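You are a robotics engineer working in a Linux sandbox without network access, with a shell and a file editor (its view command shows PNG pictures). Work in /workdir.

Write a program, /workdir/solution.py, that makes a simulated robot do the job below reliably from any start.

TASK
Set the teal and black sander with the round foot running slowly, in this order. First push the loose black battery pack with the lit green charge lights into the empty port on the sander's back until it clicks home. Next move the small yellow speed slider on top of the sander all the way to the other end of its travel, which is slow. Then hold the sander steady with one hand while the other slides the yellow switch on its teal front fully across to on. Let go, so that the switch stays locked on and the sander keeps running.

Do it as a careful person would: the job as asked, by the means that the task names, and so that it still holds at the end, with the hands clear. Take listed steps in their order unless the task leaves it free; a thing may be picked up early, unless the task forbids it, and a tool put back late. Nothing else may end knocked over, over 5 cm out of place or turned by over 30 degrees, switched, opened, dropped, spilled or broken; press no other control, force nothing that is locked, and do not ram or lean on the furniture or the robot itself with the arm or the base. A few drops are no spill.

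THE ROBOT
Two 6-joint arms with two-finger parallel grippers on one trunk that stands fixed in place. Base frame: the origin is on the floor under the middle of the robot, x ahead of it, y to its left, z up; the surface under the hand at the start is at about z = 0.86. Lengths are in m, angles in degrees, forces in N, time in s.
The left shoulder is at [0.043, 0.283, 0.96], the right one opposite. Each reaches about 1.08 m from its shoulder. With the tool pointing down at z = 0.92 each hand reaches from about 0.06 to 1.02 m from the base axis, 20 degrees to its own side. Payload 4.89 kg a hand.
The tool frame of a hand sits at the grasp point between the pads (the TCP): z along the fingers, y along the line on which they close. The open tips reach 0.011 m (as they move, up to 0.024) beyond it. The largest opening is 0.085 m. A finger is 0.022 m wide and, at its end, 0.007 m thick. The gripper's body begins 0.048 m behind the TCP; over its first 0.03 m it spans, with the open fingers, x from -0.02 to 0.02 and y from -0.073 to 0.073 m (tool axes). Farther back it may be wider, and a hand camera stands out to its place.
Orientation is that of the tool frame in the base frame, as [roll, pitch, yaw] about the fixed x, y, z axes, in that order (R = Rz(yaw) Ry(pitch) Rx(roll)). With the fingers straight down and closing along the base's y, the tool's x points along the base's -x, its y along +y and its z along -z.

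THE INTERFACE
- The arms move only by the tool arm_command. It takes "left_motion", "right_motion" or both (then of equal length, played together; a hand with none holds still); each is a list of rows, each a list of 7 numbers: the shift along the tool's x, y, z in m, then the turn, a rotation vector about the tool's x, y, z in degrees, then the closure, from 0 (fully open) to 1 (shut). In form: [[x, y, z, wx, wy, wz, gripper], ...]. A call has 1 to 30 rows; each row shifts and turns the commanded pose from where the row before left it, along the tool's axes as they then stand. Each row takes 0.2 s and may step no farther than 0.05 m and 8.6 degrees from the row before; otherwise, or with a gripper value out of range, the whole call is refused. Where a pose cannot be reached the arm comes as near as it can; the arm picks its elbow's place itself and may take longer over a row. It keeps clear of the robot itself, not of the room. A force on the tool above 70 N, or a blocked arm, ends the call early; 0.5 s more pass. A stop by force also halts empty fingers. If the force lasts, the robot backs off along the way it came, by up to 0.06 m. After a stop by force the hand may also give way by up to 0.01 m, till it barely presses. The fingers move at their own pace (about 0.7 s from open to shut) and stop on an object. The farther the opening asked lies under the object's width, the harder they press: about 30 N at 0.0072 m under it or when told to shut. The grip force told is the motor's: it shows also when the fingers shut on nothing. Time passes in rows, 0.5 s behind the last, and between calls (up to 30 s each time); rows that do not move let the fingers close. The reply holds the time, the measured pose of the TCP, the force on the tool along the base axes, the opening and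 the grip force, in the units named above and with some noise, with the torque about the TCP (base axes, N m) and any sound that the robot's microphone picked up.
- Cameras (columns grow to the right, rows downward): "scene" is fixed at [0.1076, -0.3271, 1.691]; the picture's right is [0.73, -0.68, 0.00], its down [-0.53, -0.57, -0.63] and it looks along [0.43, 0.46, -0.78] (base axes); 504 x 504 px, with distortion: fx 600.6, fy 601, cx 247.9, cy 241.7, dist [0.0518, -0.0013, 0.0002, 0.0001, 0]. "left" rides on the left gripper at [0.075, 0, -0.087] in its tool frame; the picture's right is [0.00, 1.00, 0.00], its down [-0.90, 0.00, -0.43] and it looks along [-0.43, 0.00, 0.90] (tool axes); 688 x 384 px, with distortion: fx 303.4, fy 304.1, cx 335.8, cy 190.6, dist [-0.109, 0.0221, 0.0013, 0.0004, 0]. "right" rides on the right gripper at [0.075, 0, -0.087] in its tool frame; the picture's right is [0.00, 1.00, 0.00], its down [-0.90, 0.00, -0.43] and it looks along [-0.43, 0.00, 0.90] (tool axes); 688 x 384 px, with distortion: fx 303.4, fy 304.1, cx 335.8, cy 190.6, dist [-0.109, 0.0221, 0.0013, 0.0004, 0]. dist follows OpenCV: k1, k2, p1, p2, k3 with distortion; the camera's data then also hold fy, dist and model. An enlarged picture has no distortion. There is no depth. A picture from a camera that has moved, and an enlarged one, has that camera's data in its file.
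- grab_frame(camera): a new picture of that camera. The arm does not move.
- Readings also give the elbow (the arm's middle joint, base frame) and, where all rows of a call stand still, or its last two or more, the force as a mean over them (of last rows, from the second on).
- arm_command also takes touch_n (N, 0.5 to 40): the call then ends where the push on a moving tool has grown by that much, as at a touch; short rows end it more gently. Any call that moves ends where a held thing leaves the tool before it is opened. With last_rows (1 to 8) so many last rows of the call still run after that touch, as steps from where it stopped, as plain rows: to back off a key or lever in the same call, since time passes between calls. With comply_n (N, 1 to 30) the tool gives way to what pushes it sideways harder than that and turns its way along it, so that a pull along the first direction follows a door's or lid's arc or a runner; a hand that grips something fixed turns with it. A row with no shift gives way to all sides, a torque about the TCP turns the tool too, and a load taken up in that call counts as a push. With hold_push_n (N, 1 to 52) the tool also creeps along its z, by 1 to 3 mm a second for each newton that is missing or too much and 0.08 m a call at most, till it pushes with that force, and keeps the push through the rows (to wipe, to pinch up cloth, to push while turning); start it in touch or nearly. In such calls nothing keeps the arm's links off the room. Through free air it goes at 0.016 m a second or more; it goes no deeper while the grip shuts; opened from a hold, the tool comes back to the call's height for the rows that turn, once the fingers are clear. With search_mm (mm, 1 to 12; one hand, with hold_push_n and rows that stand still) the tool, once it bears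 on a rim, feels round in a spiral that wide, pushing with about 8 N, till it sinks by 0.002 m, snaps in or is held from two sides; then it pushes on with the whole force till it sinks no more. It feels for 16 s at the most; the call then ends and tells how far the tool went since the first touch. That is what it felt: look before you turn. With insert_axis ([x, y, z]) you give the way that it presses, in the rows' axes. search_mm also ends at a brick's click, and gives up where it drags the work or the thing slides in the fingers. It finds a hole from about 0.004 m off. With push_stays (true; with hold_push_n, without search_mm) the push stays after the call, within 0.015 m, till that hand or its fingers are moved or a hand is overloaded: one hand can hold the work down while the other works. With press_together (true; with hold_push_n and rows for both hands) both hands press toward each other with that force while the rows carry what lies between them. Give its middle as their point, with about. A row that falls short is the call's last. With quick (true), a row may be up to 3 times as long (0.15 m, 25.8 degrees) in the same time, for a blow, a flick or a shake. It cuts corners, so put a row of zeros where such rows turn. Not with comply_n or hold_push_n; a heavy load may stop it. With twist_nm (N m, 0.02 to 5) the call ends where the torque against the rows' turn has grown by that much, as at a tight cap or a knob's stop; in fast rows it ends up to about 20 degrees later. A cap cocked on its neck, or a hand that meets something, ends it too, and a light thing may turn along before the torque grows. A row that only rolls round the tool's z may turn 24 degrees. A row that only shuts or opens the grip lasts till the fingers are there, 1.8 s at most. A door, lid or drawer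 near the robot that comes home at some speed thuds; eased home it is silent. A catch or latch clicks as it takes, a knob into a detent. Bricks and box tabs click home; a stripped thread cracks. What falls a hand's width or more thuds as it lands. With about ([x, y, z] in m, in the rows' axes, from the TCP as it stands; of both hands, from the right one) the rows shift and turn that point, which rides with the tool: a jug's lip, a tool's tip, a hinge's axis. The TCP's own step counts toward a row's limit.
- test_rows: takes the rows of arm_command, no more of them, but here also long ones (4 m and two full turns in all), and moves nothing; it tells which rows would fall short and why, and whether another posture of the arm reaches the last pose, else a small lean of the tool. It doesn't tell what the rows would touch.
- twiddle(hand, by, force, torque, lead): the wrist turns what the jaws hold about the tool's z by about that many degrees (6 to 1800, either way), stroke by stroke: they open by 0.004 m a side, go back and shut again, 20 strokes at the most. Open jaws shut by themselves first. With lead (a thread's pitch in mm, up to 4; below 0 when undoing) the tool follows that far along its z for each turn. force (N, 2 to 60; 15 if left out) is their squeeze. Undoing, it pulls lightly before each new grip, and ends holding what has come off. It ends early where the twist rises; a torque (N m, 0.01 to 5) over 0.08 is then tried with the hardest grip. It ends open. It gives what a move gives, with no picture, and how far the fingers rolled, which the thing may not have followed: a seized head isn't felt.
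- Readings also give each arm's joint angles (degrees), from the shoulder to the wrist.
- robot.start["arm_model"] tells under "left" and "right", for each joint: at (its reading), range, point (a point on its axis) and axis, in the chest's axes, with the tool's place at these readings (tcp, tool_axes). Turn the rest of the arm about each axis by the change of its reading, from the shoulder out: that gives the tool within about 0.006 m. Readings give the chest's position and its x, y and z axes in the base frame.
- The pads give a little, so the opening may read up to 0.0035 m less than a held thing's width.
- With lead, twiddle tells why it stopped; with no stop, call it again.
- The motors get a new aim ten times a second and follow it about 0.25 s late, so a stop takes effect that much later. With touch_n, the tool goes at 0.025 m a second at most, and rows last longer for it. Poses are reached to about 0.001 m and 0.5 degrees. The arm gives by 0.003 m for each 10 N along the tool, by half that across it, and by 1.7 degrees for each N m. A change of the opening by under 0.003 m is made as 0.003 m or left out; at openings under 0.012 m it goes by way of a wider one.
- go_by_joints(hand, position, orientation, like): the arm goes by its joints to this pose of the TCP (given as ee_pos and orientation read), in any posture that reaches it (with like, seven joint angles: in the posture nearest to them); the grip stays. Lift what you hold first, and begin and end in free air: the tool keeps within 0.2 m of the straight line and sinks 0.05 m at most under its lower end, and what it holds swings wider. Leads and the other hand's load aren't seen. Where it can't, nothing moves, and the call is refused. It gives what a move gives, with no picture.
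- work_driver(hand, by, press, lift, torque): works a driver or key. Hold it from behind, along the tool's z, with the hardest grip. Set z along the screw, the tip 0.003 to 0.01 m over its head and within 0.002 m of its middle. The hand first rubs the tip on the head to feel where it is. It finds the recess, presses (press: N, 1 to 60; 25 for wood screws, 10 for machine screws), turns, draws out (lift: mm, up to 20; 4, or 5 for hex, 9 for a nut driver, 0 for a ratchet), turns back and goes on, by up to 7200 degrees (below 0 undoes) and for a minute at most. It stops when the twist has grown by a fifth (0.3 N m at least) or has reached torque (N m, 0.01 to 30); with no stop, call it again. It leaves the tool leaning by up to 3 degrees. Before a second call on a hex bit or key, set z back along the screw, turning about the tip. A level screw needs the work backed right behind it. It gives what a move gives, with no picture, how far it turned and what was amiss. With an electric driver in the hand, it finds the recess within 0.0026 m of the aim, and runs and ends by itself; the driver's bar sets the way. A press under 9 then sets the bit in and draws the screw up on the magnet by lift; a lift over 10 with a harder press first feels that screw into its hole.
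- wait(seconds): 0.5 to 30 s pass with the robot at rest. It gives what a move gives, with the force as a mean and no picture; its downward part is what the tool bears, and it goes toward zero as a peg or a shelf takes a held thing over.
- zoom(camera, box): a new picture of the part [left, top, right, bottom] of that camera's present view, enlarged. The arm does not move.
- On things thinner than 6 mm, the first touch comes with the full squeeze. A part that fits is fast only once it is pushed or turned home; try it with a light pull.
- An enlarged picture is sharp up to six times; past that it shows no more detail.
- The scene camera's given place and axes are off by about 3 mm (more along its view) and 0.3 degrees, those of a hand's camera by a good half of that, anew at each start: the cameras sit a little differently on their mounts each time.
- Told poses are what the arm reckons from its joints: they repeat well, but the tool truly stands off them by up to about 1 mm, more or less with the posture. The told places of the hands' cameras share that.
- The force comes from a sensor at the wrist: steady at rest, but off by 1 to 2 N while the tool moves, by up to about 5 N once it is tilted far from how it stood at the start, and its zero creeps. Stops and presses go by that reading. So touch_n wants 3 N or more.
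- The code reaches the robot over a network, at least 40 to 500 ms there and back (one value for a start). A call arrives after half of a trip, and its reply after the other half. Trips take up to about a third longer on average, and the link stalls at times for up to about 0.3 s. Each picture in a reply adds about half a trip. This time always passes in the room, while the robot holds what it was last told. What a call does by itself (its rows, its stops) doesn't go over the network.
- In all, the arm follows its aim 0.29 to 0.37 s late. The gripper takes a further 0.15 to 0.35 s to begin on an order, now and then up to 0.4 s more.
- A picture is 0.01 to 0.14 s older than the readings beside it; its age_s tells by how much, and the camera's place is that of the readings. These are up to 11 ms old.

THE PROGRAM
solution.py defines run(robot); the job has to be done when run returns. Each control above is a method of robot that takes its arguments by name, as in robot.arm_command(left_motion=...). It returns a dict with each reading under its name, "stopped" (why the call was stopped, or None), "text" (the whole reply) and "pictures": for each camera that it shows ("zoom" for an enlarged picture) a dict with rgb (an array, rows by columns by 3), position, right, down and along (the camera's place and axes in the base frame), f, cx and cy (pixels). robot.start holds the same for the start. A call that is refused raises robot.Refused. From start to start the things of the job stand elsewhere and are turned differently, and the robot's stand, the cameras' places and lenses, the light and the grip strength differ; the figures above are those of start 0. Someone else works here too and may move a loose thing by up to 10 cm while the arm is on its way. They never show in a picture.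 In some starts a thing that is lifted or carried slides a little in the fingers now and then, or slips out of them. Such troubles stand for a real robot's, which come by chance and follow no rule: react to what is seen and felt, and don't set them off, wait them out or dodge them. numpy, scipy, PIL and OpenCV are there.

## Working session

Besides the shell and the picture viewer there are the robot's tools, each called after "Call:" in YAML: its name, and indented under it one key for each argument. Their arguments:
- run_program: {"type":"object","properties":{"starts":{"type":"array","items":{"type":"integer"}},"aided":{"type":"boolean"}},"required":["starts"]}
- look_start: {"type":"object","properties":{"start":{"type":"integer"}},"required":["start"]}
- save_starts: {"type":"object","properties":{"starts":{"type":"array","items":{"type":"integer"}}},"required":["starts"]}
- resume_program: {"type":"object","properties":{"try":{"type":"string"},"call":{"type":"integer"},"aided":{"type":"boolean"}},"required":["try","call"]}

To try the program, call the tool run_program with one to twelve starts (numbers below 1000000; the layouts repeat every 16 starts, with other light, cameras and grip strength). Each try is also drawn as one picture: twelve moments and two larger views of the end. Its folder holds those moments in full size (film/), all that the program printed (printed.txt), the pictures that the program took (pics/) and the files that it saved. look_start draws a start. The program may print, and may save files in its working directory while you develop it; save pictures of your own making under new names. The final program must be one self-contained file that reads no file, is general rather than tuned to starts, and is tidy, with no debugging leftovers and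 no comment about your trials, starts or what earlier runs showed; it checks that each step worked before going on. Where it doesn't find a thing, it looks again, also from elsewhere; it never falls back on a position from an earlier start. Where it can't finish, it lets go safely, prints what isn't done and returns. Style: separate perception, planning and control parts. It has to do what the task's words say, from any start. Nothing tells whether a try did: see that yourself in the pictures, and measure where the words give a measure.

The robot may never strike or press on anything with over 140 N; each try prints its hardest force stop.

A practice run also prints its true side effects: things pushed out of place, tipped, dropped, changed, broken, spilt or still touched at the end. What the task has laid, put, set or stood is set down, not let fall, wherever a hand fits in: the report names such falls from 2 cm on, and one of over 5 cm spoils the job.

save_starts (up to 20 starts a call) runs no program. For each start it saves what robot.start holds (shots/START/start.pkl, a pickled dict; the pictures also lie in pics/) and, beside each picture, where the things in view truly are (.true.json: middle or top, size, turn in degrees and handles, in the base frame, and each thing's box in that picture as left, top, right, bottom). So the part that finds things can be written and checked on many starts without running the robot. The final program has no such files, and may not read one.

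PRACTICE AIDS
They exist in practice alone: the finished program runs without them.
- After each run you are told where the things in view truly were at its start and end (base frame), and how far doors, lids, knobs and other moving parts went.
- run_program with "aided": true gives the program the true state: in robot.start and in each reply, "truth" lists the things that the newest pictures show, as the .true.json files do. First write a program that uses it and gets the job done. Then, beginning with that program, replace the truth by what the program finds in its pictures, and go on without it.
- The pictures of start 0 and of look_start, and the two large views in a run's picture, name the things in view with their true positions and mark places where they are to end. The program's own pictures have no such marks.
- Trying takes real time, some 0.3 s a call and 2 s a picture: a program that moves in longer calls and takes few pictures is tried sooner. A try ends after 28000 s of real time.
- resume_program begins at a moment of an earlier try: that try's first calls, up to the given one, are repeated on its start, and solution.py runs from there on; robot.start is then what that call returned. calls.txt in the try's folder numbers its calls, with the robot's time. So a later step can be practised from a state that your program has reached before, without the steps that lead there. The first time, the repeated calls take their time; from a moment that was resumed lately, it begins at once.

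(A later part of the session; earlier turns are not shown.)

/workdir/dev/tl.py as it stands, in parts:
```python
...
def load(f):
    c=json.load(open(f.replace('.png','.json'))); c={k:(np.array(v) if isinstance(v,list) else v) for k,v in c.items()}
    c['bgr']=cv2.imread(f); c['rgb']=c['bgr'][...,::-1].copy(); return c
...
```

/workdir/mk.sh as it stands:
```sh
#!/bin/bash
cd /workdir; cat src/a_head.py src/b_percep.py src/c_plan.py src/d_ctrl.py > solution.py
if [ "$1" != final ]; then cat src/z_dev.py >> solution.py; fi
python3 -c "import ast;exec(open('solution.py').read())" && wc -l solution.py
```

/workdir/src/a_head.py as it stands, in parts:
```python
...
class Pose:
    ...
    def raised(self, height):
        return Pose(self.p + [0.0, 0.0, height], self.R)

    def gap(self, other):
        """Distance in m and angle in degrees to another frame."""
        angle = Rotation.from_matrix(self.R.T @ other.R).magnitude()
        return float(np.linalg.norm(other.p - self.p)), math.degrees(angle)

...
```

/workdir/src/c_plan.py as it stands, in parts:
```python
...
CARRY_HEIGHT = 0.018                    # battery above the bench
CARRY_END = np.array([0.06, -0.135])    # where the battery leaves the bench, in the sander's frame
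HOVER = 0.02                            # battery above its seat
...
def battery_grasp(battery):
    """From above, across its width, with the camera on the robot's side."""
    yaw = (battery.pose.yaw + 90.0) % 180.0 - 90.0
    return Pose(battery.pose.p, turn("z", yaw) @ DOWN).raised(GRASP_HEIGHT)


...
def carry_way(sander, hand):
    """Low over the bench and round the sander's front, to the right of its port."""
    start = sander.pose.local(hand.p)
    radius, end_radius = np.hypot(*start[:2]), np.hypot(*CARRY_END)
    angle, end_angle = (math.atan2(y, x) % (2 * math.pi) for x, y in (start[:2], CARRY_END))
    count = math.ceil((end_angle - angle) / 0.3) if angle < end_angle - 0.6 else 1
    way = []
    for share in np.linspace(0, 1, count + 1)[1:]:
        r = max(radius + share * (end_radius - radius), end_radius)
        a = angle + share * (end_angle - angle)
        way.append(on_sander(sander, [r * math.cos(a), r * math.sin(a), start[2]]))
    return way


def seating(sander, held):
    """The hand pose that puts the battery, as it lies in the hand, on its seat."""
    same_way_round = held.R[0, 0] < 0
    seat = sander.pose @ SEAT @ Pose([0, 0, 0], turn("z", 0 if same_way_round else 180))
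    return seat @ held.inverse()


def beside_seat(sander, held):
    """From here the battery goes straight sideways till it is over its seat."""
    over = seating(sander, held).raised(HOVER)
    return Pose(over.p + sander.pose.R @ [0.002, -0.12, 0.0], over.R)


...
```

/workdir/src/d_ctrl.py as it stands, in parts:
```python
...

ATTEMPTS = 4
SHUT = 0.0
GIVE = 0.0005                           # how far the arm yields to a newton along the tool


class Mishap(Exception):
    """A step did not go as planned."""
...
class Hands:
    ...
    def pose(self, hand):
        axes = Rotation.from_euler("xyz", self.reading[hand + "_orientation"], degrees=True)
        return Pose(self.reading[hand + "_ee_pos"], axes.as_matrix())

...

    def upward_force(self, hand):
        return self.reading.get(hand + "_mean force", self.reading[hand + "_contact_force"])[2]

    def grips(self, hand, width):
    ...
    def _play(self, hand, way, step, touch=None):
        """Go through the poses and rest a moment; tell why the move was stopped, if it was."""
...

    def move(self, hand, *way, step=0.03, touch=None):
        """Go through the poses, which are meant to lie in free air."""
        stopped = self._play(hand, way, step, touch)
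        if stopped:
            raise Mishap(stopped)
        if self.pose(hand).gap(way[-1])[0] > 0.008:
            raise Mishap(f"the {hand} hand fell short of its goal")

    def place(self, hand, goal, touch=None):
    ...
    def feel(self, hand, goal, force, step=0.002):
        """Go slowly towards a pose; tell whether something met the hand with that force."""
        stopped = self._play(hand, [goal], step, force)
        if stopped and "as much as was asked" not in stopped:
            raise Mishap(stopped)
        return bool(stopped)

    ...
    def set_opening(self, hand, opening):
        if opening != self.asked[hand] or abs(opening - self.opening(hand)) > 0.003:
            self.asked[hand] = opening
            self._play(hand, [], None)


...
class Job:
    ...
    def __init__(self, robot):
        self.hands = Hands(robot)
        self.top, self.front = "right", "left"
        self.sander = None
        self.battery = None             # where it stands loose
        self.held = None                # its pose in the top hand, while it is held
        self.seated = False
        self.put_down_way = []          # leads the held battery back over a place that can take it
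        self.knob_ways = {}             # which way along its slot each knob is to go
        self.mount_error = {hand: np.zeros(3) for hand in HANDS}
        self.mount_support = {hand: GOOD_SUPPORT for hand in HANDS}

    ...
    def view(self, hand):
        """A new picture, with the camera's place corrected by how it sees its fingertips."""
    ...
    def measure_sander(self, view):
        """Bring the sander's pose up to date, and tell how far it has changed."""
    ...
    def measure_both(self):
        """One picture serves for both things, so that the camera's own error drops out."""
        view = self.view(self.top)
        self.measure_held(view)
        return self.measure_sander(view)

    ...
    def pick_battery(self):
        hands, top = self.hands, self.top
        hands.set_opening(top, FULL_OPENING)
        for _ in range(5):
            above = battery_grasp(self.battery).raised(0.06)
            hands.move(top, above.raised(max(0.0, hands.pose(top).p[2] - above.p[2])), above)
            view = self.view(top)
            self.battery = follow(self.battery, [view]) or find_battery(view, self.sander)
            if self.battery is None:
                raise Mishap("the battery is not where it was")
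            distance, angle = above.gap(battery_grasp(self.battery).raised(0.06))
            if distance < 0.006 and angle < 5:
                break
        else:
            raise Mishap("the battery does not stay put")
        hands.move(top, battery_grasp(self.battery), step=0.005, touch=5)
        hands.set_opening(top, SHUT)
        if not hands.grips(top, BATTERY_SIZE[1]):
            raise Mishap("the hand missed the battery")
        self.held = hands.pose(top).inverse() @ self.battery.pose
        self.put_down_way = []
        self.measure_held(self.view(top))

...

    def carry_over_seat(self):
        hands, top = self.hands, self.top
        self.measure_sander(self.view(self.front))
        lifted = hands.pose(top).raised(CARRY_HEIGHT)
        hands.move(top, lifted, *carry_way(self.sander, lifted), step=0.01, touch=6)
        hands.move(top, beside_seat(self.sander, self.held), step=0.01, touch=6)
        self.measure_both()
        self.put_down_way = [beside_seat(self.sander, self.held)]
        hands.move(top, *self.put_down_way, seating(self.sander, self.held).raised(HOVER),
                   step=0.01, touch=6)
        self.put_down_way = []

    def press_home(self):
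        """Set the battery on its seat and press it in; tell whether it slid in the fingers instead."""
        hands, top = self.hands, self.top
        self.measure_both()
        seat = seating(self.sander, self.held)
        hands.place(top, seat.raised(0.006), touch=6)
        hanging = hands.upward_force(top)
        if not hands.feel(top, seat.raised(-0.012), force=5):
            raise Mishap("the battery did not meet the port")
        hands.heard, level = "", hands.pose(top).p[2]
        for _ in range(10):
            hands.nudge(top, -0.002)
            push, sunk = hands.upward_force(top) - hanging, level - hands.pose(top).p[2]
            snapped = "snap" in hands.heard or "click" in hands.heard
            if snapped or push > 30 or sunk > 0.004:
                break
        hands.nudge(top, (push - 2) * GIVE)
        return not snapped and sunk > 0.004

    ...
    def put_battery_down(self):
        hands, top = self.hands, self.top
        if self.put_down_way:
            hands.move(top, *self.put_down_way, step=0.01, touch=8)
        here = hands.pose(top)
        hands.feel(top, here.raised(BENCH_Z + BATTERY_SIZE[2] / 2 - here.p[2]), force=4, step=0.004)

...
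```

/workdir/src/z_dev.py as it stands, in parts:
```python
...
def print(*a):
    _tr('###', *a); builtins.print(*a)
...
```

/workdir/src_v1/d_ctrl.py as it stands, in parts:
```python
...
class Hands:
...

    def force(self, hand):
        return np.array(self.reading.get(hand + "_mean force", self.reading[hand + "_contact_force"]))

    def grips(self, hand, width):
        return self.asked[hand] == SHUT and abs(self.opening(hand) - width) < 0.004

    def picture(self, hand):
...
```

```bash
cd /workdir && grep -l '### While' runs/02[0-3]*/trace.txt | while read f; do echo $f; grep -B3 '### While' $f | grep -v '^        ' | cut -c1-250; done
```

```text
runs/020_start2/trace.txt
 60  PICTURE left check_knob/read_knob/view  TRUE  disc [0.618, 0.035, 0.861] 79.0 t180 sander [0.65, 0.029, 0.929] -101.0 t0 pack [0.701, 0.019, 0.934] 80.0 t0 slider 0.0 switch 0.014
### While switching the sander on: the sander is not where it was
runs/020_start3/trace.txt
 12  PICTURE right seat_battery/carry_over_seat/view  TRUE  disc [0.607, -0.016, 0.861] 98.0 t180 sander [0.64, -0.011, 0.929] -82.0 t0 pack [0.4, 0.0, 0.882] 90.0 t0 slider 0.014 switch 0.0
 13   34.0 seat_battery/carry_over_seat/move                l [0.4536, -0.1219, 0.9111] [179.8, -0.1, -171.2] F[-0.3, -0.1, 4.3] o0.062  stopped in row 18 (left hand): the force on the tool changed by as much as was asked; the 
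### While pushing the battery home: stopped in row 18 (left hand): the force on the tool changed by as much as was asked; the commanded pose now lies on the row's line, as far along as the tool got
--
 79  181.0 check_knob/read_knob/move                        r [0.4844, -0.0329, 0.9914] [-179.5, 60.2, -171.4] F[2.9, -0.7, -1.8] o0.0316  
 80  PICTURE right check_knob/read_knob/view  TRUE  disc [0.608, -0.016, 0.861] 99.0 t180 sander [0.64, -0.011, 0.929] -81.0 t0 pack [0.692, -0.003, 0.934] 99.0 t0 slider 0.0 switch 0.014
### While switching the sander on: the knob is not to be seen
runs/022_start25/trace.txt
 14   33.6 seat_battery/carry_over_seat/move                r [0.4989, -0.0926, 0.9134] [-180.0, -0.2, -174.5] F[-2.1, -1.1, 3.4] o0.0628  stopped in row 28 (right hand): the force on the tool changed by as much as was asked; the
### While pushing the battery home: stopped in row 28 (right hand): the force on the tool changed by as much as was asked; the commanded pose now lies on the row's line, as far along as the tool got
runs/022_start31/trace.txt
 12   28.6 seat_battery/carry_over_seat/move                r [0.4987, -0.1445, 0.9118] [179.9, 0.1, -179.6] F[1.9, 0.5, 2.5] o0.062  stopped in row 23 (right hand): the force on the tool changed by as much as was asked; the
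### While pushing the battery home: stopped in row 23 (right hand): the force on the tool changed by as much as was asked; the commanded pose now lies on the row's line, as far along as the tool got
runs/022_start38/trace.txt
 12  PICTURE right seat_battery/carry_over_seat/view  TRUE  disc [0.603, -0.016, 0.861] 121.0 t180 sander [0.631, 0.001, 0.929] -59.0 t0 pack [0.4, 0.0, 0.882] 90.0 t0 slider 0.014 switch 0.0
 13   27.5 seat_battery/carry_over_seat/move                l [0.4042, -0.0184, 0.9118] [-179.7, -0.1, -169.8] F[-0.8, 1.6, 3.7] o0.0621  stopped in row 5 (left hand): the force on the tool changed by as much as was asked; the c
### While pushing the battery home: stopped in row 5 (left hand): the force on the tool changed by as much as was asked; the commanded pose now lies on the row's line, as far along as the tool got
runs/023_start101/trace.txt
 13   41.1 seat_battery/carry_over_seat/move                l [0.5738, -0.1129, 0.9112] [179.9, 0.0, -159.7] F[-1.6, 0.9, 1.4] o0.0619  
 14   42.4 seat_battery/carry_over_seat/move                l [0.5749, -0.1137, 0.9113] [179.9, 0.0, -159.7] F[-0.3, -0.4, -3.6] o0.0619  stopped in row 2 (left hand): the force on the tool changed by as much as was asked; the c
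### While pushing the battery home: stopped in row 2 (left hand): the force on the tool changed by as much as was asked; the commanded pose now lies on the row's line, as far along as the tool got
runs/023_start106/trace.txt
 12   34.0 seat_battery/carry_over_seat/move                r [0.521, -0.1655, 0.9118] [179.9, 0.2, 175.8] F[1.7, -0.8, 1.3] o0.062  stopped in row 27 (right hand): the force on the tool changed by as much as was asked; the
### While pushing the battery home: stopped in row 27 (right hand): the force on the tool changed by as much as was asked; the commanded pose now lies on the row's line, as far along as the tool got
runs/023_start108/trace.txt
 14   31.1 seat_battery/carry_over_seat/move                r [0.4003, -0.1058, 0.9115] [179.9, 0.1, -179.9] F[0.5, -0.2, -0.1] o0.0621  stopped in row 16 (right hand): the force on the tool changed by as much as was asked; the
### While pushing the battery home: stopped in row 16 (right hand): the force on the tool changed by as much as was asked; the commanded pose now lies on the row's line, as far along as the tool got
runs/023_start110/trace.txt
 12   25.7 seat_battery/carry_over_seat/move                r [0.3989, -0.0002, 0.8995] [-179.9, -0.1, -179.6] F[-0.7, -0.8, -3.8] o0.0619  stopped in row 2 (right hand): the force on the tool changed by as much as was asked; the 
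### While pushing the battery home: stopped in row 2 (right hand): the force on the tool changed by as much as was asked; the commanded pose now lies on the row's line, as far along as the tool got
--
 27   67.5 seat_battery/carry_over_seat/move                r [0.5112, -0.1509, 0.9124] [-179.8, 0.3, 180.0] F[-1.8, -0.7, 1.5] o0.0619  stopped in row 24 (right hand): the force on the tool changed by as much as was asked; the
### While pushing the battery home: stopped in row 24 (right hand): the force on the tool changed by as much as was asked; the commanded pose now lies on the row's line, as far along as the tool got
```

```bash
cd /workdir && cp -r src src_v2 && python3 - <<'EOF'
import re
p='src/d_ctrl.py'; s=open(p).read()
s=s.replace("ATTEMPTS = 4\n","ATTEMPTS = 8\n")
s=s.replace("""GIVE = 0.0005                           # how far the arm yields to a newton along the tool
""","""GIVE = 0.0005                           # how far the arm yields to a newton along the tool
BATTERY_WEIGHT = 3.6
""")
s=s.replace("""        self.seated = False
        self.put_down_way = []          #""","""        self.seated = False
        self.unladen = 0.0              # the top hand's force reading before it took the battery
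        self.put_down_way = []          #""")
s=s.replace("""        hands.move(top, battery_grasp(self.battery), step=0.005, touch=5)
        hands.set_opening(top, SHUT)
""","""        self.unladen = hands.upward_force(top)
        hands.move(top, battery_grasp(self.battery), step=0.005, touch=5)
        hands.set_opening(top, SHUT)
""")
old=s[s.index("    def carry_over_seat(self):"):s.index("    def press_home(self):")]
new='''    def check_weight(self):
        if self.unladen - self.hands.upward_force(self.top) < BATTERY_WEIGHT / 2:
            raise Mishap("the battery does not hang free in the hand")

    def carry(self, *way):
        """Carry the battery leg by leg. Stop at any jolt, and go on only if it still hangs free."""
        jolts = 0
        for goal in way:
            while self.hands.feel(self.top, goal, force=3.5, step=0.01):
                self.check_weight()
                jolts += 1
                if jolts > 3 or np.linalg.norm(self.hands.force(self.top)[:2]) > 3.0:
                    raise Mishap("something is in the battery's way")
            self.hands.check_arrival(self.top, goal)
            self.check_weight()

    def carry_over_seat(self):
        hands, top = self.hands, self.top
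        self.measure_sander(self.view(self.front))
        lifted = hands.pose(top).raised(CARRY_HEIGHT)
        hands.move(top, lifted, step=0.005, touch=12)
        self.check_weight()
        self.carry(*carry_way(self.sander, lifted))
        self.carry(beside_seat(self.sander, self.held))
        self.measure_both()
        self.put_down_way = [beside_seat(self.sander, self.held)]
        self.carry(*self.put_down_way, seating(self.sander, self.held).raised(HOVER))
        self.put_down_way = []

'''
s=s.replace(old,new)
s=s.replace('''    def upward_force(self, hand):
        return self.reading.get(hand + "_mean force", self.reading[hand + "_contact_force"])[2]
''','''    def force(self, hand):
        return self.reading.get(hand + "_mean force", self.reading[hand + "_contact_force"])

    def upward_force(self, hand):
        return self.force(hand)[2]
''')
s=s.replace('''    def move(self, hand, *way, step=0.03, touch=None):
        """Go through the poses, which are meant to lie in free air."""
        stopped = self._play(hand, way, step, touch)
        if stopped:
            raise Mishap(stopped)
        if self.pose(hand).gap(way[-1])[0] > 0.008:
            raise Mishap(f"the {hand} hand fell short of its goal")
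''','''    def check_arrival(self, hand, goal):
        if self.pose(hand).gap(goal)[0] > 0.008:
            raise Mishap(f"the {hand} hand fell short of its goal")

    def move(self, hand, *way, step=0.03, touch=None):
        """Go through the poses, which are meant to lie in free air."""
        stopped = self._play(hand, way, step, touch)
        if stopped:
            raise Mishap(stopped)
        self.check_arrival(hand, way[-1])
''')
open(p,'w').write(s)
p='src/c_plan.py'; s=open(p).read()
s=s.replace('''    """Low over the bench and round the sander's front, to the right of its port."""''','''    """Short legs, low over the bench and round the sander's front, to the right of its port."""''')
s=s.replace("(end_angle - angle) / 0.3)","(end_angle - angle) / 0.2)")
open(p,'w').write(s)
EOF
./mk.sh; grep -n "mean force" runs/023_start101/trace.txt | head -2; python3 - <<'EOF'
import pickle
L=pickle.load(open('/workdir/runs/023_start101/log.pkl','rb'))
for i in (7,8,9,13,14):
    print(i,L[i][0],{k:v for k,v in L[i][2].items() if 'force' in k})
print(L[14][2]['text'][:600])
EOF
```

```text
1040 solution.py
7 arm_command {'left_contact_force': [-0.3, 0.3, 0.4], 'left_mean force': [0.07, -0.02, -0.11], 'left_grasp_force': 0.0, 'right_contact_force': [0.0, 0.4, 0.0], 'right_mean force': [0.25, 0.3, -0.23], 'right_grasp_force': 0.0}
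8 grab_frame {}
9 arm_command {'left_contact_force': [0.5, 0.4, 1.2], 'left_mean force': [0.45, 0.44, 1.07], 'left_grasp_force': 0.1, 'right_contact_force': [0.2, 0.4, -0.1], 'right_mean force': [0.25, 0.27, -0.23], 'right_grasp_force': 0.0}
13 arm_command {'left_contact_force': [-1.6, 0.9, 1.4], 'left_grasp_force': 28.5, 'right_contact_force': [0.4, 0.2, -0.2], 'right_grasp_force': 0.2}
14 arm_command {'left_contact_force': [-0.3, -0.4, -3.6], 'left_grasp_force': 28.6, 'right_contact_force': [0.5, 0.1, -0.1], 'right_grasp_force': 0.0}
t: 42.4
left_ee_pos: [0.5749, -0.1137, 0.9113]
left_orientation: [179.9, 0.0, -159.7]
left_contact_force: [-0.3, -0.4, -3.6]
left_torque: [0.05, -0.05, 0.0]
left_opening: 0.0619
left_grasp_force: 28.6
left_joint angles: [35.6, 38.3, 0.0, 72.7, 110.9, 90.0, 55.9]
left_elbow: [0.27, 0.261, 1.2941]
right_ee_pos: [0.4509, -0.3198, 1.1702]
right_orientation: [180.0, 0.0, -180.0]
right_contact_force: [0.5, 0.1, -0.1]
right_torque: [-0.01, 0.08, 0.0]
right_opening: 0.0853
right_grasp_force: 0.0
right_joint angles: [-5.0, -14.9, 0.0, 98.8, 83.9, 90.0, -5.0]
right_elbow: [-0.0481, -0.4032, 1.3708]
left
```

```bash
cd /workdir && python3 - <<'EOF'
p='src/c_plan.py'; s=open(p).read()
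s=s.replace("""    count = math.ceil((end_angle - angle) / 0.2) if angle < end_angle - 0.6 else 1
""","""    length = math.hypot(end_radius - radius, (end_angle - angle) * max(radius, end_radius))
    count = max(1, math.ceil(length / CARRY_LEG))
""")
s=s.replace("""CARRY_END = np""","""CARRY_LEG = 0.04                        # way between two checks that it is still held
CARRY_END = np""")
open(p,'w').write(s)
EOF
./mk.sh
```

```text
1042 solution.py
```

Call:
run_program:
  starts: [101,106,110,108,31,38]

```text
start 101: the program ran to its end; ended at 189 s after 81 calls; force stops 0; side effects: none; picture: runs/024_start101/film.png
truly, at the start (base frame, m): sander middle [0.639, 0.067, 0.929], turned -70.0 degrees; sander speed slider middle [0.631, 0.056, 1.002], slid to 0.014 (shut 0.0, open 0.014); sander switch middle [0.566, 0.047, 0.947], slid to 0.0 (shut 0.0, open 0.014); varnished door middle [0.675, 0.385, 0.869], turned 90.0 degrees; new sanding disc middle [0.6, -0.14, 0.861], turned 90.0 degrees; used sanding disc middle [0.608, 0.055, 0.861], turned 110.0 degrees; new sanding disc middle [0.75, -0.14, 0.861], turned 90.0 degrees; battery pack middle [0.4, 0.05, 0.882], turned 90.0 degrees
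truly, at the end (base frame, m): sander middle [0.639, 0.066, 0.929], turned -69.0 degrees; sander speed slider middle [0.627, 0.069, 1.002], slid to 0.0 (shut 0.0, open 0.014); sander switch middle [0.571, 0.032, 0.947], slid to 0.014 (shut 0.0, open 0.014); varnished door middle [0.675, 0.385, 0.869], turned 90.0 degrees; new sanding disc middle [0.6, -0.14, 0.861], turned 90.0 degrees; battery pack middle [0.688, 0.085, 0.934], turned 111.0 degrees; used sanding disc middle [0.608, 0.054, 0.861], turned 111.0 degrees
truly, parts that move: sander speed slider slides from 0 (shut) to 14 (open) mm: 14 at the start, -0 to 14 on the way, 0 at the end; sander switch slides from 0 (shut) to 14 (open) mm: 0 at the start, 0 to 14 on the way, 14 at the end; heat gun switch slides from 0 (shut) to 24 (open) mm: 0 at the start, 0 to 0 on the way, 0 at the end
The sander runs slowly.

start 106: the program ran to its end; ended at 212 s after 95 calls; force stops 0; side effects: none; picture: runs/024_start106/film.png
truly, at the start (base frame, m): sander middle [0.642, -0.016, 0.929], turned -95.0 degrees; sander speed slider middle [0.63, -0.022, 1.002], slid to 0.014 (shut 0.0, open 0.014); sander switch middle [0.567, -0.003, 0.947], slid to 0.0 (shut 0.0, open 0.014); new sanding disc middle [0.6, -0.19, 0.861], turned 90.0 degrees; battery pack middle [0.4, 0.0, 0.882], turned 90.0 degrees; used sanding disc middle [0.609, -0.013, 0.861], turned 85.0 degrees; new sanding disc middle [0.75, -0.19, 0.861], turned 90.0 degrees; varnished door middle [0.675, 0.335, 0.869], turned 90.0 degrees
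truly, at the end (base frame, m): sander middle [0.642, -0.016, 0.929], turned -94.0 degrees; sander speed slider middle [0.632, -0.008, 1.002], slid to 0.0 (shut 0.0, open 0.014); sander switch middle [0.567, -0.017, 0.947], slid to 0.014 (shut 0.0, open 0.014); new sanding disc middle [0.6, -0.19, 0.861], turned 90.0 degrees; varnished door middle [0.675, 0.335, 0.869], turned 90.0 degrees; new sanding disc middle [0.75, -0.19, 0.861], turned 90.0 degrees
truly, parts that move: sander speed slider slides from 0 (shut) to 14 (open) mm: 14 at the start, -0 to 14 on the way, 0 at the end; sander switch slides from 0 (shut) to 14 (open) mm: 0 at the start, 0 to 14 on the way, 14 at the end; heat gun switch slides from 0 (shut) to 24 (open) mm: 0 at the start, 0 to 0 on the way, 0 at the end
While pushing the battery home: the battery does not hang free in the hand
The sander runs slowly.

start 110: the program ran to its end; ended at 180 s after 81 calls; force stops 0; side effects: none; picture: runs/024_start110/film.png
truly, at the start (base frame, m): sander middle [0.653, 0.0, 0.929], turned -90.0 degrees; sander speed slider middle [0.642, -0.007, 1.002], slid to 0.014 (shut 0.0, open 0.014); sander switch middle [0.578, 0.007, 0.947], slid to 0.0 (shut 0.0, open 0.014); new sanding disc middle [0.6, -0.19, 0.861], turned 90.0 degrees; varnished door middle [0.675, 0.335, 0.869], turned 90.0 degrees; battery pack middle [0.4, 0.0, 0.882], turned 90.0 degrees; used sanding disc middle [0.62, 0.0, 0.861], turned 90.0 degrees; new sanding disc middle [0.75, -0.19, 0.861], turned 90.0 degrees
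truly, at the end (base frame, m): sander middle [0.653, -0.001, 0.929], turned -89.0 degrees; sander speed slider middle [0.642, 0.006, 1.002], slid to 0.0 (shut 0.0, open 0.014); sander switch middle [0.578, -0.009, 0.947], slid to 0.014 (shut 0.0, open 0.014); new sanding disc middle [0.6, -0.19, 0.861], turned 90.0 degrees; varnished door middle [0.675, 0.335, 0.869], turned 90.0 degrees; new sanding disc middle [0.75, -0.19, 0.861], turned 90.0 degrees
truly, parts that move: sander speed slider slides from 0 (shut) to 14 (open) mm: 14 at the start, -0 to 14 on the way, 0 at the end; sander switch slides from 0 (shut) to 14 (open) mm: 0 at the start, 0 to 14 on the way, 14 at the end
The sander runs slowly.

start 108: the program ran to its end; ended at 203 s after 101 calls; force stops 0; side effects: none; picture: runs/024_start108/film.png
truly, at the start (base frame, m): sander middle [0.603, 0.0, 0.929], turned -90.0 degrees; sander speed slider middle [0.592, -0.007, 1.002], slid to 0.014 (shut 0.0, open 0.014); sander switch middle [0.528, 0.007, 0.947], slid to 0.0 (shut 0.0, open 0.014); varnished door middle [0.625, 0.335, 0.869], turned 90.0 degrees; new sanding disc middle [0.55, -0.19, 0.861], turned 90.0 degrees; battery pack middle [0.35, 0.0, 0.882], turned 90.0 degrees; heat gun switch middle [0.85, 0.02, 1.044], slid to 0.0 (shut 0.0, open 0.024); used sanding disc middle [0.57, 0.0, 0.861], turned 90.0 degrees
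truly, at the end (base frame, m): sander middle [0.603, 0.0, 0.929], turned -89.0 degrees; sander speed slider middle [0.592, 0.007, 1.002], slid to 0.0 (shut 0.0, open 0.014); sander switch middle [0.528, -0.008, 0.947], slid to 0.014 (shut 0.0, open 0.014); new sanding disc middle [0.55, -0.19, 0.861], turned 90.0 degrees; varnished door middle [0.625, 0.335, 0.869], turned 90.0 degrees; new sanding disc middle [0.7, -0.19, 0.861], turned 90.0 degrees; battery pack middle [0.655, 0.0, 0.934], turned 91.0 degrees
truly, parts that move: sander speed slider slides from 0 (shut) to 14 (open) mm: 14 at the start, -0 to 14 on the way, 0 at the end; sander switch slides from 0 (shut) to 14 (open) mm: 0 at the start, 0 to 14 on the way, 14 at the end; heat gun switch slides from 0 (shut) to 24 (open) mm: 0 at the start, 0 to 0 on the way, 0 at the end
While pushing the battery home: the battery does not hang free in the hand
The sander runs slowly.

start 31: the program ran to its end; ended at 154 s after 80 calls; force stops 0; side effects: none; picture: runs/024_start31/film.png
truly, at the start (base frame, m): sander middle [0.653, 0.0, 0.929], turned -90.0 degrees; sander speed slider middle [0.642, -0.007, 1.002], slid to 0.014 (shut 0.0, open 0.014); sander switch middle [0.578, 0.007, 0.947], slid to 0.0 (shut 0.0, open 0.014); varnished door middle [0.675, 0.335, 0.869], turned 90.0 degrees; new sanding disc middle [0.6, -0.19, 0.861], turned 90.0 degrees; battery pack middle [0.4, 0.0, 0.882], turned 90.0 degrees; used sanding disc middle [0.62, 0.0, 0.861], turned 90.0 degrees; new sanding disc middle [0.75, -0.19, 0.861], turned 90.0 degrees
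truly, at the end (base frame, m): sander middle [0.654, 0.0, 0.929], turned -89.0 degrees; sander speed slider middle [0.643, 0.007, 1.002], slid to 0.0 (shut 0.0, open 0.014); sander switch middle [0.578, -0.008, 0.947], slid to 0.014 (shut 0.0, open 0.014); new sanding disc middle [0.6, -0.19, 0.861], turned 90.0 degrees; varnished door middle [0.675, 0.335, 0.869], turned 90.0 degrees; new sanding disc middle [0.75, -0.19, 0.861], turned 90.0 degrees
truly, parts that move: sander speed slider slides from 0 (shut) to 14 (open) mm: 14 at the start, -0 to 14 on the way, 0 at the end; sander switch slides from 0 (shut) to 14 (open) mm: 0 at the start, 0 to 14 on the way, 14 at the end
The sander runs slowly.

start 38: the program ran to its end; ended at 210 s after 100 calls; force stops 0; side effects: none; picture: runs/024_start38/film.png
truly, at the start (base frame, m): sander middle [0.631, 0.001, 0.929], turned -59.0 degrees; sander speed slider middle [0.626, -0.011, 1.002], slid to 0.014 (shut 0.0, open 0.014); sander switch middle [0.563, -0.032, 0.947], slid to 0.0 (shut 0.0, open 0.014); new sanding disc middle [0.6, -0.19, 0.861], turned 90.0 degrees; varnished door middle [0.675, 0.335, 0.869], turned 90.0 degrees; battery pack middle [0.4, 0.0, 0.882], turned 90.0 degrees; used sanding disc middle [0.603, -0.016, 0.861], turned 121.0 degrees; new sanding disc middle [0.75, -0.19, 0.861], turned 90.0 degrees
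truly, at the end (base frame, m): sander middle [0.632, 0.0, 0.929], turned -59.0 degrees; sander speed slider middle [0.619, 0.0, 1.002], slid to 0.0 (shut 0.0, open 0.014); sander switch middle [0.571, -0.045, 0.947], slid to 0.014 (shut 0.0, open 0.014); new sanding disc middle [0.6, -0.19, 0.861], turned 90.0 degrees; varnished door middle [0.675, 0.335, 0.869], turned 90.0 degrees; battery pack middle [0.676, 0.027, 0.934], turned 121.0 degrees
truly, parts that move: sander speed slider slides from 0 (shut) to 14 (open) mm: 14 at the start, -0 to 14 on the way, 0 at the end; sander switch slides from 0 (shut) to 14 (open) mm: 0 at the start, 0 to 14 on the way, 14 at the end; heat gun switch slides from 0 (shut) to 24 (open) mm: 0 at the start, 0 to 0 on the way, 0 at the end
While pushing the battery home: the battery does not hang free in the hand
The sander runs slowly.
```

```bash
cd /workdir && for s in 101 110 31 106 ; do echo == $s; grep -E 'carry|follow_held|###|put_bat' runs/024_start$s/trace.txt | sed -e 's/  */ /g' | cut -c1-170 | head -24; done
```

```text
== 101
 follow_held B [0.4001, 0.0506, 0.8819] yaw -0.04 tilt [0.2, 0.0] k [0.0, 0.0] (False, False) sup 0.82
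 12 PICTURE right seat_battery/carry_over_seat/view
 13 31.3 seat_battery/carry_over_seat/move l [0.4, 0.0505, 0.9103] [-180.0, 0.0, 179.7] F[-0.3, -0.1, -3.4] o0.0619 
 14 34.2 carry_over_seat/carry/feel l [0.4085, 0.0143, 0.9094] [-179.9, 0.0, -159.8] F[-0.1, 0.2, -2.9] o0.0619 
 15 37.0 carry_over_seat/carry/feel l [0.4231, -0.0189, 0.9109] [-180.0, 0.0, -159.3] F[-0.3, 0.1, -3.2] o0.0619 
 16 39.8 carry_over_seat/carry/feel l [0.4433, -0.0479, 0.9096] [179.9, 0.0, -159.8] F[-0.2, 0.3, -3.3] o0.0619 
 17 42.5 carry_over_seat/carry/feel l [0.4673, -0.0727, 0.9103] [179.9, 0.0, -159.8] F[0.1, 0.6, -3.7] o0.0619 
 18 45.2 carry_over_seat/carry/feel l [0.496, -0.0912, 0.9108] [179.9, 0.0, -159.3] F[0.0, 0.5, -3.7] o0.0619 
 19 47.9 carry_over_seat/carry/feel l [0.5248, -0.1053, 0.91] [-179.8, 0.0, -159.7] F[-0.1, 0.6, -3.6] o0.0619 
 20 50.5 carry_over_seat/carry/feel l [0.5562, -0.1129, 0.9104] [-179.8, 0.0, -159.7] F[-0.4, 0.4, -3.2] o0.0619 
 21 53.2 carry_over_seat/carry/feel l [0.5868, -0.1145, 0.9098] [179.7, -0.1, -159.7] F[-0.2, 0.3, -4.1] o0.0619 
 22 55.8 carry_over_seat/carry/feel l [0.618, -0.1112, 0.9103] [-179.9, -0.1, -159.7] F[-0.1, 0.2, -3.8] o0.0619 
 23 58.3 carry_over_seat/carry/feel l [0.6459, -0.1032, 0.91] [-179.9, 0.2, -159.2] F[-0.3, 0.4, -3.5] o0.0619 
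 24 60.9 carry_over_seat/carry/feel l [0.6708, -0.0886, 0.9107] [-180.0, 0.2, -159.8] F[0.1, 0.1, -3.9] o0.0619 
 25 63.4 carry_over_seat/carry/feel l [0.6936, -0.0719, 0.9098] [-179.9, -0.4, -159.8] F[-0.0, 0.2, -3.9] o0.0619 
 26 65.8 carry_over_seat/carry/feel l [0.7107, -0.0505, 0.9101] [180.0, 0.1, -159.3] F[0.2, -0.1, -3.6] o0.0619 
 27 69.7 carry_over_seat/carry/feel l [0.7315, -0.0282, 0.9658] [179.5, 0.1, -159.8] F[-0.1, 0.2, -4.0] o0.0619 
 28 PICTURE left carry_over_seat/measure_both/view
 follow_held B [0.7316, -0.0283, 0.9492] yaw 20.32 tilt [0.3, 0.5] k [0.0, 0.0] (False, False) sup 0.88
 29 72.0 carry_over_seat/carry/feel l [0.732, -0.027, 0.9707] [-179.9, -0.4, -159.8] F[-0.1, 0.2, -3.6] o0.0619 
 30 78.1 carry_over_seat/carry/feel l [0.6884, 0.084, 0.9702] [-179.9, -0.4, -159.8] F[-0.0, -0.4, -3.6] o0.0619 
 follow_held B [0.6883, 0.0842, 0.9533] yaw 20.29 tilt [-0.2, -0.1] k [0.0, 0.0] (False, False) sup 0.85
### The sander runs slowly.
== 110
 follow_held B [0.4, 0.0001, 0.8818] yaw 0.22 tilt [0.0, -0.0] k [0.0, 0.0] (False, False) sup 0.80
 11 PICTURE left seat_battery/carry_over_seat/view
 12 26.0 seat_battery/carry_over_seat/move r [0.3995, 0.0005, 0.9092] [180.0, -0.1, -179.5] F[-0.5, -0.7, -4.5] o0.0619 
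 13 28.8 carry_over_seat/carry/feel r [0.4081, -0.0362, 0.91] [-180.0, -0.1, 179.9] F[-0.6, -0.3, -3.5] o0.0619 
 14 31.6 carry_over_seat/carry/feel r [0.4232, -0.0685, 0.9095] [-180.0, 0.4, -180.0] F[-0.7, -0.4, -3.5] o0.0619 
 15 34.3 carry_over_seat/carry/feel r [0.4431, -0.0973, 0.9099] [179.8, -0.1, -179.5] F[-1.2, -0.3, -3.9] o0.0619 
 16 37.0 carry_over_seat/carry/feel r [0.465, -0.1225, 0.9095] [-179.7, -0.3, -180.0] F[-0.8, -0.8, -3.5] o0.0619 
 17 39.6 carry_over_seat/carry/feel r [0.4919, -0.142, 0.9099] [179.8, 0.2, -180.0] F[-0.9, -0.8, -3.6] o0.0619 
 18 42.3 carry_over_seat/carry/feel r [0.5204, -0.1559, 0.9097] [-179.7, 0.1, -180.0] F[-0.4, -0.4, -3.8] o0.0619 
 19 44.9 carry_over_seat/carry/feel r [0.55, -0.1653, 0.9098] [179.8, 0.2, 180.0] F[-0.6, 0.1, -3.9] o0.0619 
 20 47.4 carry_over_seat/carry/feel r [0.5795, -0.1687, 0.9095] [-179.8, -0.1, -179.6] F[-0.9, -0.6, -3.9] o0.0619 
 21 49.8 carry_over_seat/carry/feel r [0.6076, -0.1672, 0.91] [179.8, -0.1, 180.0] F[-1.2, -0.6, -3.5] o0.0619 
 22 52.3 carry_over_seat/carry/feel r [0.6356, -0.1609, 0.9093] [179.8, -0.1, 180.0] F[-1.0, -0.6, -3.7] o0.0619 
 23 54.7 carry_over_seat/carry/feel r [0.6602, -0.1507, 0.9098] [-179.7, -0.2, -179.5] F[-1.4, -0.3, -3.5] o0.0619 
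 24 57.0 carry_over_seat/carry/feel r [0.6818, -0.1367, 0.9093] [179.9, 0.4, -180.0] F[-0.3, -0.2, -3.8] o0.0619 
 25 60.9 carry_over_seat/carry/feel r [0.7093, -0.1209, 0.9637] [179.8, -0.1, 180.0] F[-1.2, -0.5, -3.9] o0.0619 
 26 PICTURE right carry_over_seat/measure_both/view
 follow_held B [0.7096, -0.1209, 0.954] yaw -0.12 tilt [-0.2, 0.2] k [0.0, 0.0] (False, False) sup 0.94
 27 63.0 carry_over_seat/carry/feel r [0.7067, -0.1203, 0.9625] [-179.7, -0.2, -179.4] F[-0.2, -0.9, -3.8] o0.0619 
 28 69.1 carry_over_seat/carry/feel r [0.7036, 0.0004, 0.9631] [180.0, 0.3, -179.4] F[-0.2, -1.0, -4.0] o0.0619 
 follow_held B [0.704, 0.0006, 0.9531] yaw 0.41 tilt [0.5, -0.0] k [0.0, 0.0] (False, False) sup 0.81
### The sander runs slowly.
== 31
 follow_held B [0.4004, -0.0009, 0.8816] yaw 0.15 tilt [0.0, -0.0] k [0.0, 0.0] (False, False) sup 0.80
 11 PICTURE left seat_battery/carry_over_seat/view
 12 21.3 seat_battery/carry_over_seat/move r [0.4002, -0.0005, 0.9111] [-179.9, 0.1, -179.6] F[-0.0, 0.0, -3.3] o0.062 
 13 23.8 carry_over_seat/carry/feel r [0.4094, -0.0363, 0.9106] [-179.9, 0.1, -179.6] F[0.3, 0.7, -2.8] o0.062 
 14 26.4 carry_over_seat/carry/feel r [0.4238, -0.0691, 0.9109] [179.8, -0.2, -179.6] F[0.7, 0.4, -3.1] o0.062 
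 15 28.8 carry_over_seat/carry/feel r [0.4424, -0.0971, 0.9113] [-180.0, 0.0, -179.5] F[-0.2, 0.1, -3.4] o0.062 
 16 31.2 carry_over_seat/carry/feel r [0.4661, -0.1218, 0.9108] [-180.0, 0.0, -179.5] F[0.6, -0.1, -3.0] o0.062 
 17 33.5 carry_over_seat/carry/feel r [0.4918, -0.1411, 0.9107] [179.9, 0.0, -180.0] F[-0.0, 0.0, -3.1] o0.062 
 18 35.9 carry_over_seat/carry/feel r [0.5203, -0.155, 0.9107] [179.9, 0.0, -179.5] F[-0.1, 0.6, -2.7] o0.062 
 19 38.2 carry_over_seat/carry/feel r [0.5497, -0.1644, 0.912] [179.9, 0.0, -179.5] F[0.4, 0.2, -3.0] o0.062 
 20 40.4 carry_over_seat/carry/feel r [0.5786, -0.1672, 0.9106] [179.9, 0.0, -179.5] F[0.2, 0.7, -3.2] o0.062 
 21 42.6 carry_over_seat/carry/feel r [0.6074, -0.1666, 0.9114] [-179.8, 0.3, -179.5] F[0.4, 0.2, -2.6] o0.062 
 22 44.8 carry_over_seat/carry/feel r [0.6346, -0.1603, 0.9105] [179.9, -0.2, 180.0] F[0.5, 0.3, -3.4] o0.062 
 23 46.9 carry_over_seat/carry/feel r [0.659, -0.1496, 0.911] [179.9, -0.2, -179.5] F[0.5, -0.2, -3.2] o0.062 
 24 49.0 carry_over_seat/carry/feel r [0.6807, -0.1358, 0.9113] [-179.8, 0.2, -179.5] F[0.7, 0.9, -3.4] o0.062 
 25 52.6 carry_over_seat/carry/feel r [0.7075, -0.1199, 0.9651] [-179.8, 0.2, -179.5] F[0.2, 0.2, -3.3] o0.062 
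 26 PICTURE right carry_over_seat/measure_both/view
 follow_held B [0.7076, -0.1199, 0.9538] yaw 0.30 tilt [0.1, -0.1] k [0.0, 0.0] (False, False) sup 0.93
 27 54.1 carry_over_seat/carry/feel r [0.707, -0.1208, 0.9649] [-179.8, 0.2, -179.5] F[0.3, 0.5, -3.3] o0.062 
 28 59.9 carry_over_seat/carry/feel r [0.7053, -0.0008, 0.9652] [180.0, -0.2, -179.5] F[0.4, 0.0, -3.2] o0.062 
 follow_held B [0.7057, -0.0009, 0.9533] yaw 0.29 tilt [-0.1, 0.1] k [0.0, 0.0] (False, False) sup 0.80
### The sander runs slowly.
== 106
 follow_held B [0.4001, 0.0013, 0.8821] yaw 0.01 tilt [0.1, 0.0] k [0.0, 0.0] (False, False) sup 0.82
 11 PICTURE left seat_battery/carry_over_seat/view
 12 26.5 seat_battery/carry_over_seat/move r [0.4009, 0.0009, 0.9118] [180.0, 0.1, 180.0] F[0.1, -0.1, -0.0] o0.062 
### While pushing the battery home: the battery does not hang free in the hand
 13 27.8 let_go/put_battery_down/feel r [0.4008, 0.0008, 0.9118] [180.0, 0.1, 180.0] F[0.1, 0.7, -2.9] o0.062 stopped in row 2 (right hand): the force on the tool changed
 follow_held B [0.3998, 0.0019, 0.8826] yaw 0.42 tilt [-0.0, 0.0] k [0.0, 0.0] (False, False) sup 0.81
 26 PICTURE left seat_battery/carry_over_seat/view
 27 61.5 seat_battery/carry_over_seat/move r [0.4, 0.0023, 0.9113] [180.0, -0.3, -179.5] F[0.0, -0.3, -4.1] o0.062 
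 28 64.3 carry_over_seat/carry/feel r [0.4053, -0.036, 0.9119] [-179.9, 0.0, 175.7] F[0.2, 0.0, -3.8] o0.062 
 29 67.1 carry_over_seat/carry/feel r [0.4186, -0.0706, 0.9118] [-179.9, 0.0, 175.7] F[0.1, 0.0, -4.0] o0.062 
 30 69.9 carry_over_seat/carry/feel r [0.4372, -0.1017, 0.9118] [-180.0, 0.0, 175.3] F[0.1, 0.1, -3.7] o0.062 
 31 72.6 carry_over_seat/carry/feel r [0.4599, -0.1278, 0.9118] [179.9, 0.0, 175.7] F[0.2, 0.1, -3.9] o0.062 
 32 75.2 carry_over_seat/carry/feel r [0.4871, -0.1481, 0.9116] [179.9, -0.1, 175.7] F[0.1, 0.1, -4.0] o0.062 
 33 77.9 carry_over_seat/carry/feel r [0.516, -0.1631, 0.9123] [-179.8, 0.3, 175.7] F[-0.1, 0.2, -3.7] o0.062 
 34 80.5 carry_over_seat/carry/feel r [0.5463, -0.1731, 0.9116] [179.9, -0.2, 175.8] F[-0.0, -0.1, -3.7] o0.062 
 35 83.0 carry_over_seat/carry/feel r [0.5777, -0.1761, 0.9122] [179.8, 0.2, 175.3] F[-0.3, -0.0, -3.9] o0.062 
 36 85.5 carry_over_seat/carry/feel r [0.6065, -0.1727, 0.9122] [179.8, 0.1, 175.8] F[-0.3, -0.3, -3.8] o0.062 
 37 88.1 carry_over_seat/carry/feel r [0.6347, -0.1661, 0.9112] [-179.8, -0.2, 175.8] F[0.1, -0.4, -3.8] o0.062 
 38 90.5 carry_over_seat/carry/feel r [0.6599, -0.153, 0.9117] [179.9, 0.1, 175.3] F[-0.0, -0.3, -3.6] o0.062 
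 39 94.3 carry_over_seat/carry/feel r [0.6869, -0.1404, 0.966] [-179.8, -0.1, 175.7] F[0.0, -0.4, -4.1] o0.062 
 40 PICTURE right carry_over_seat/measure_both/view
 follow_held B [0.6871, -0.14, 0.9545] yaw -4.25 tilt [0.0, -0.1] k [0.0, 0.0] (False, False) sup 0.93
 41 96.4 carry_over_seat/carry/feel r [0.6863, -0.1396, 0.9659] [-179.8, -0.1, 175.7] F[0.1, -0.3, -4.0] o0.062 
 42 102.6 carry_over_seat/carry/feel r [0.6934, -0.0193, 0.9658] [-179.8, -0.2, 175.2] F[0.2, -0.3, -3.8] o0.062 
```

```bash
cd /workdir && python3 - <<'EOF'
p='src/d_ctrl.py'; s=open(p).read()
s=s.replace("BATTERY_SIZE[2] / 2 - here.p[2]), force=4, step=0.004)","BATTERY_SIZE[2] / 2 - here.p[2]), force=7, step=0.004)")
open(p,'w').write(s)
EOF
./mk.sh
```

```text
1042 solution.py
```

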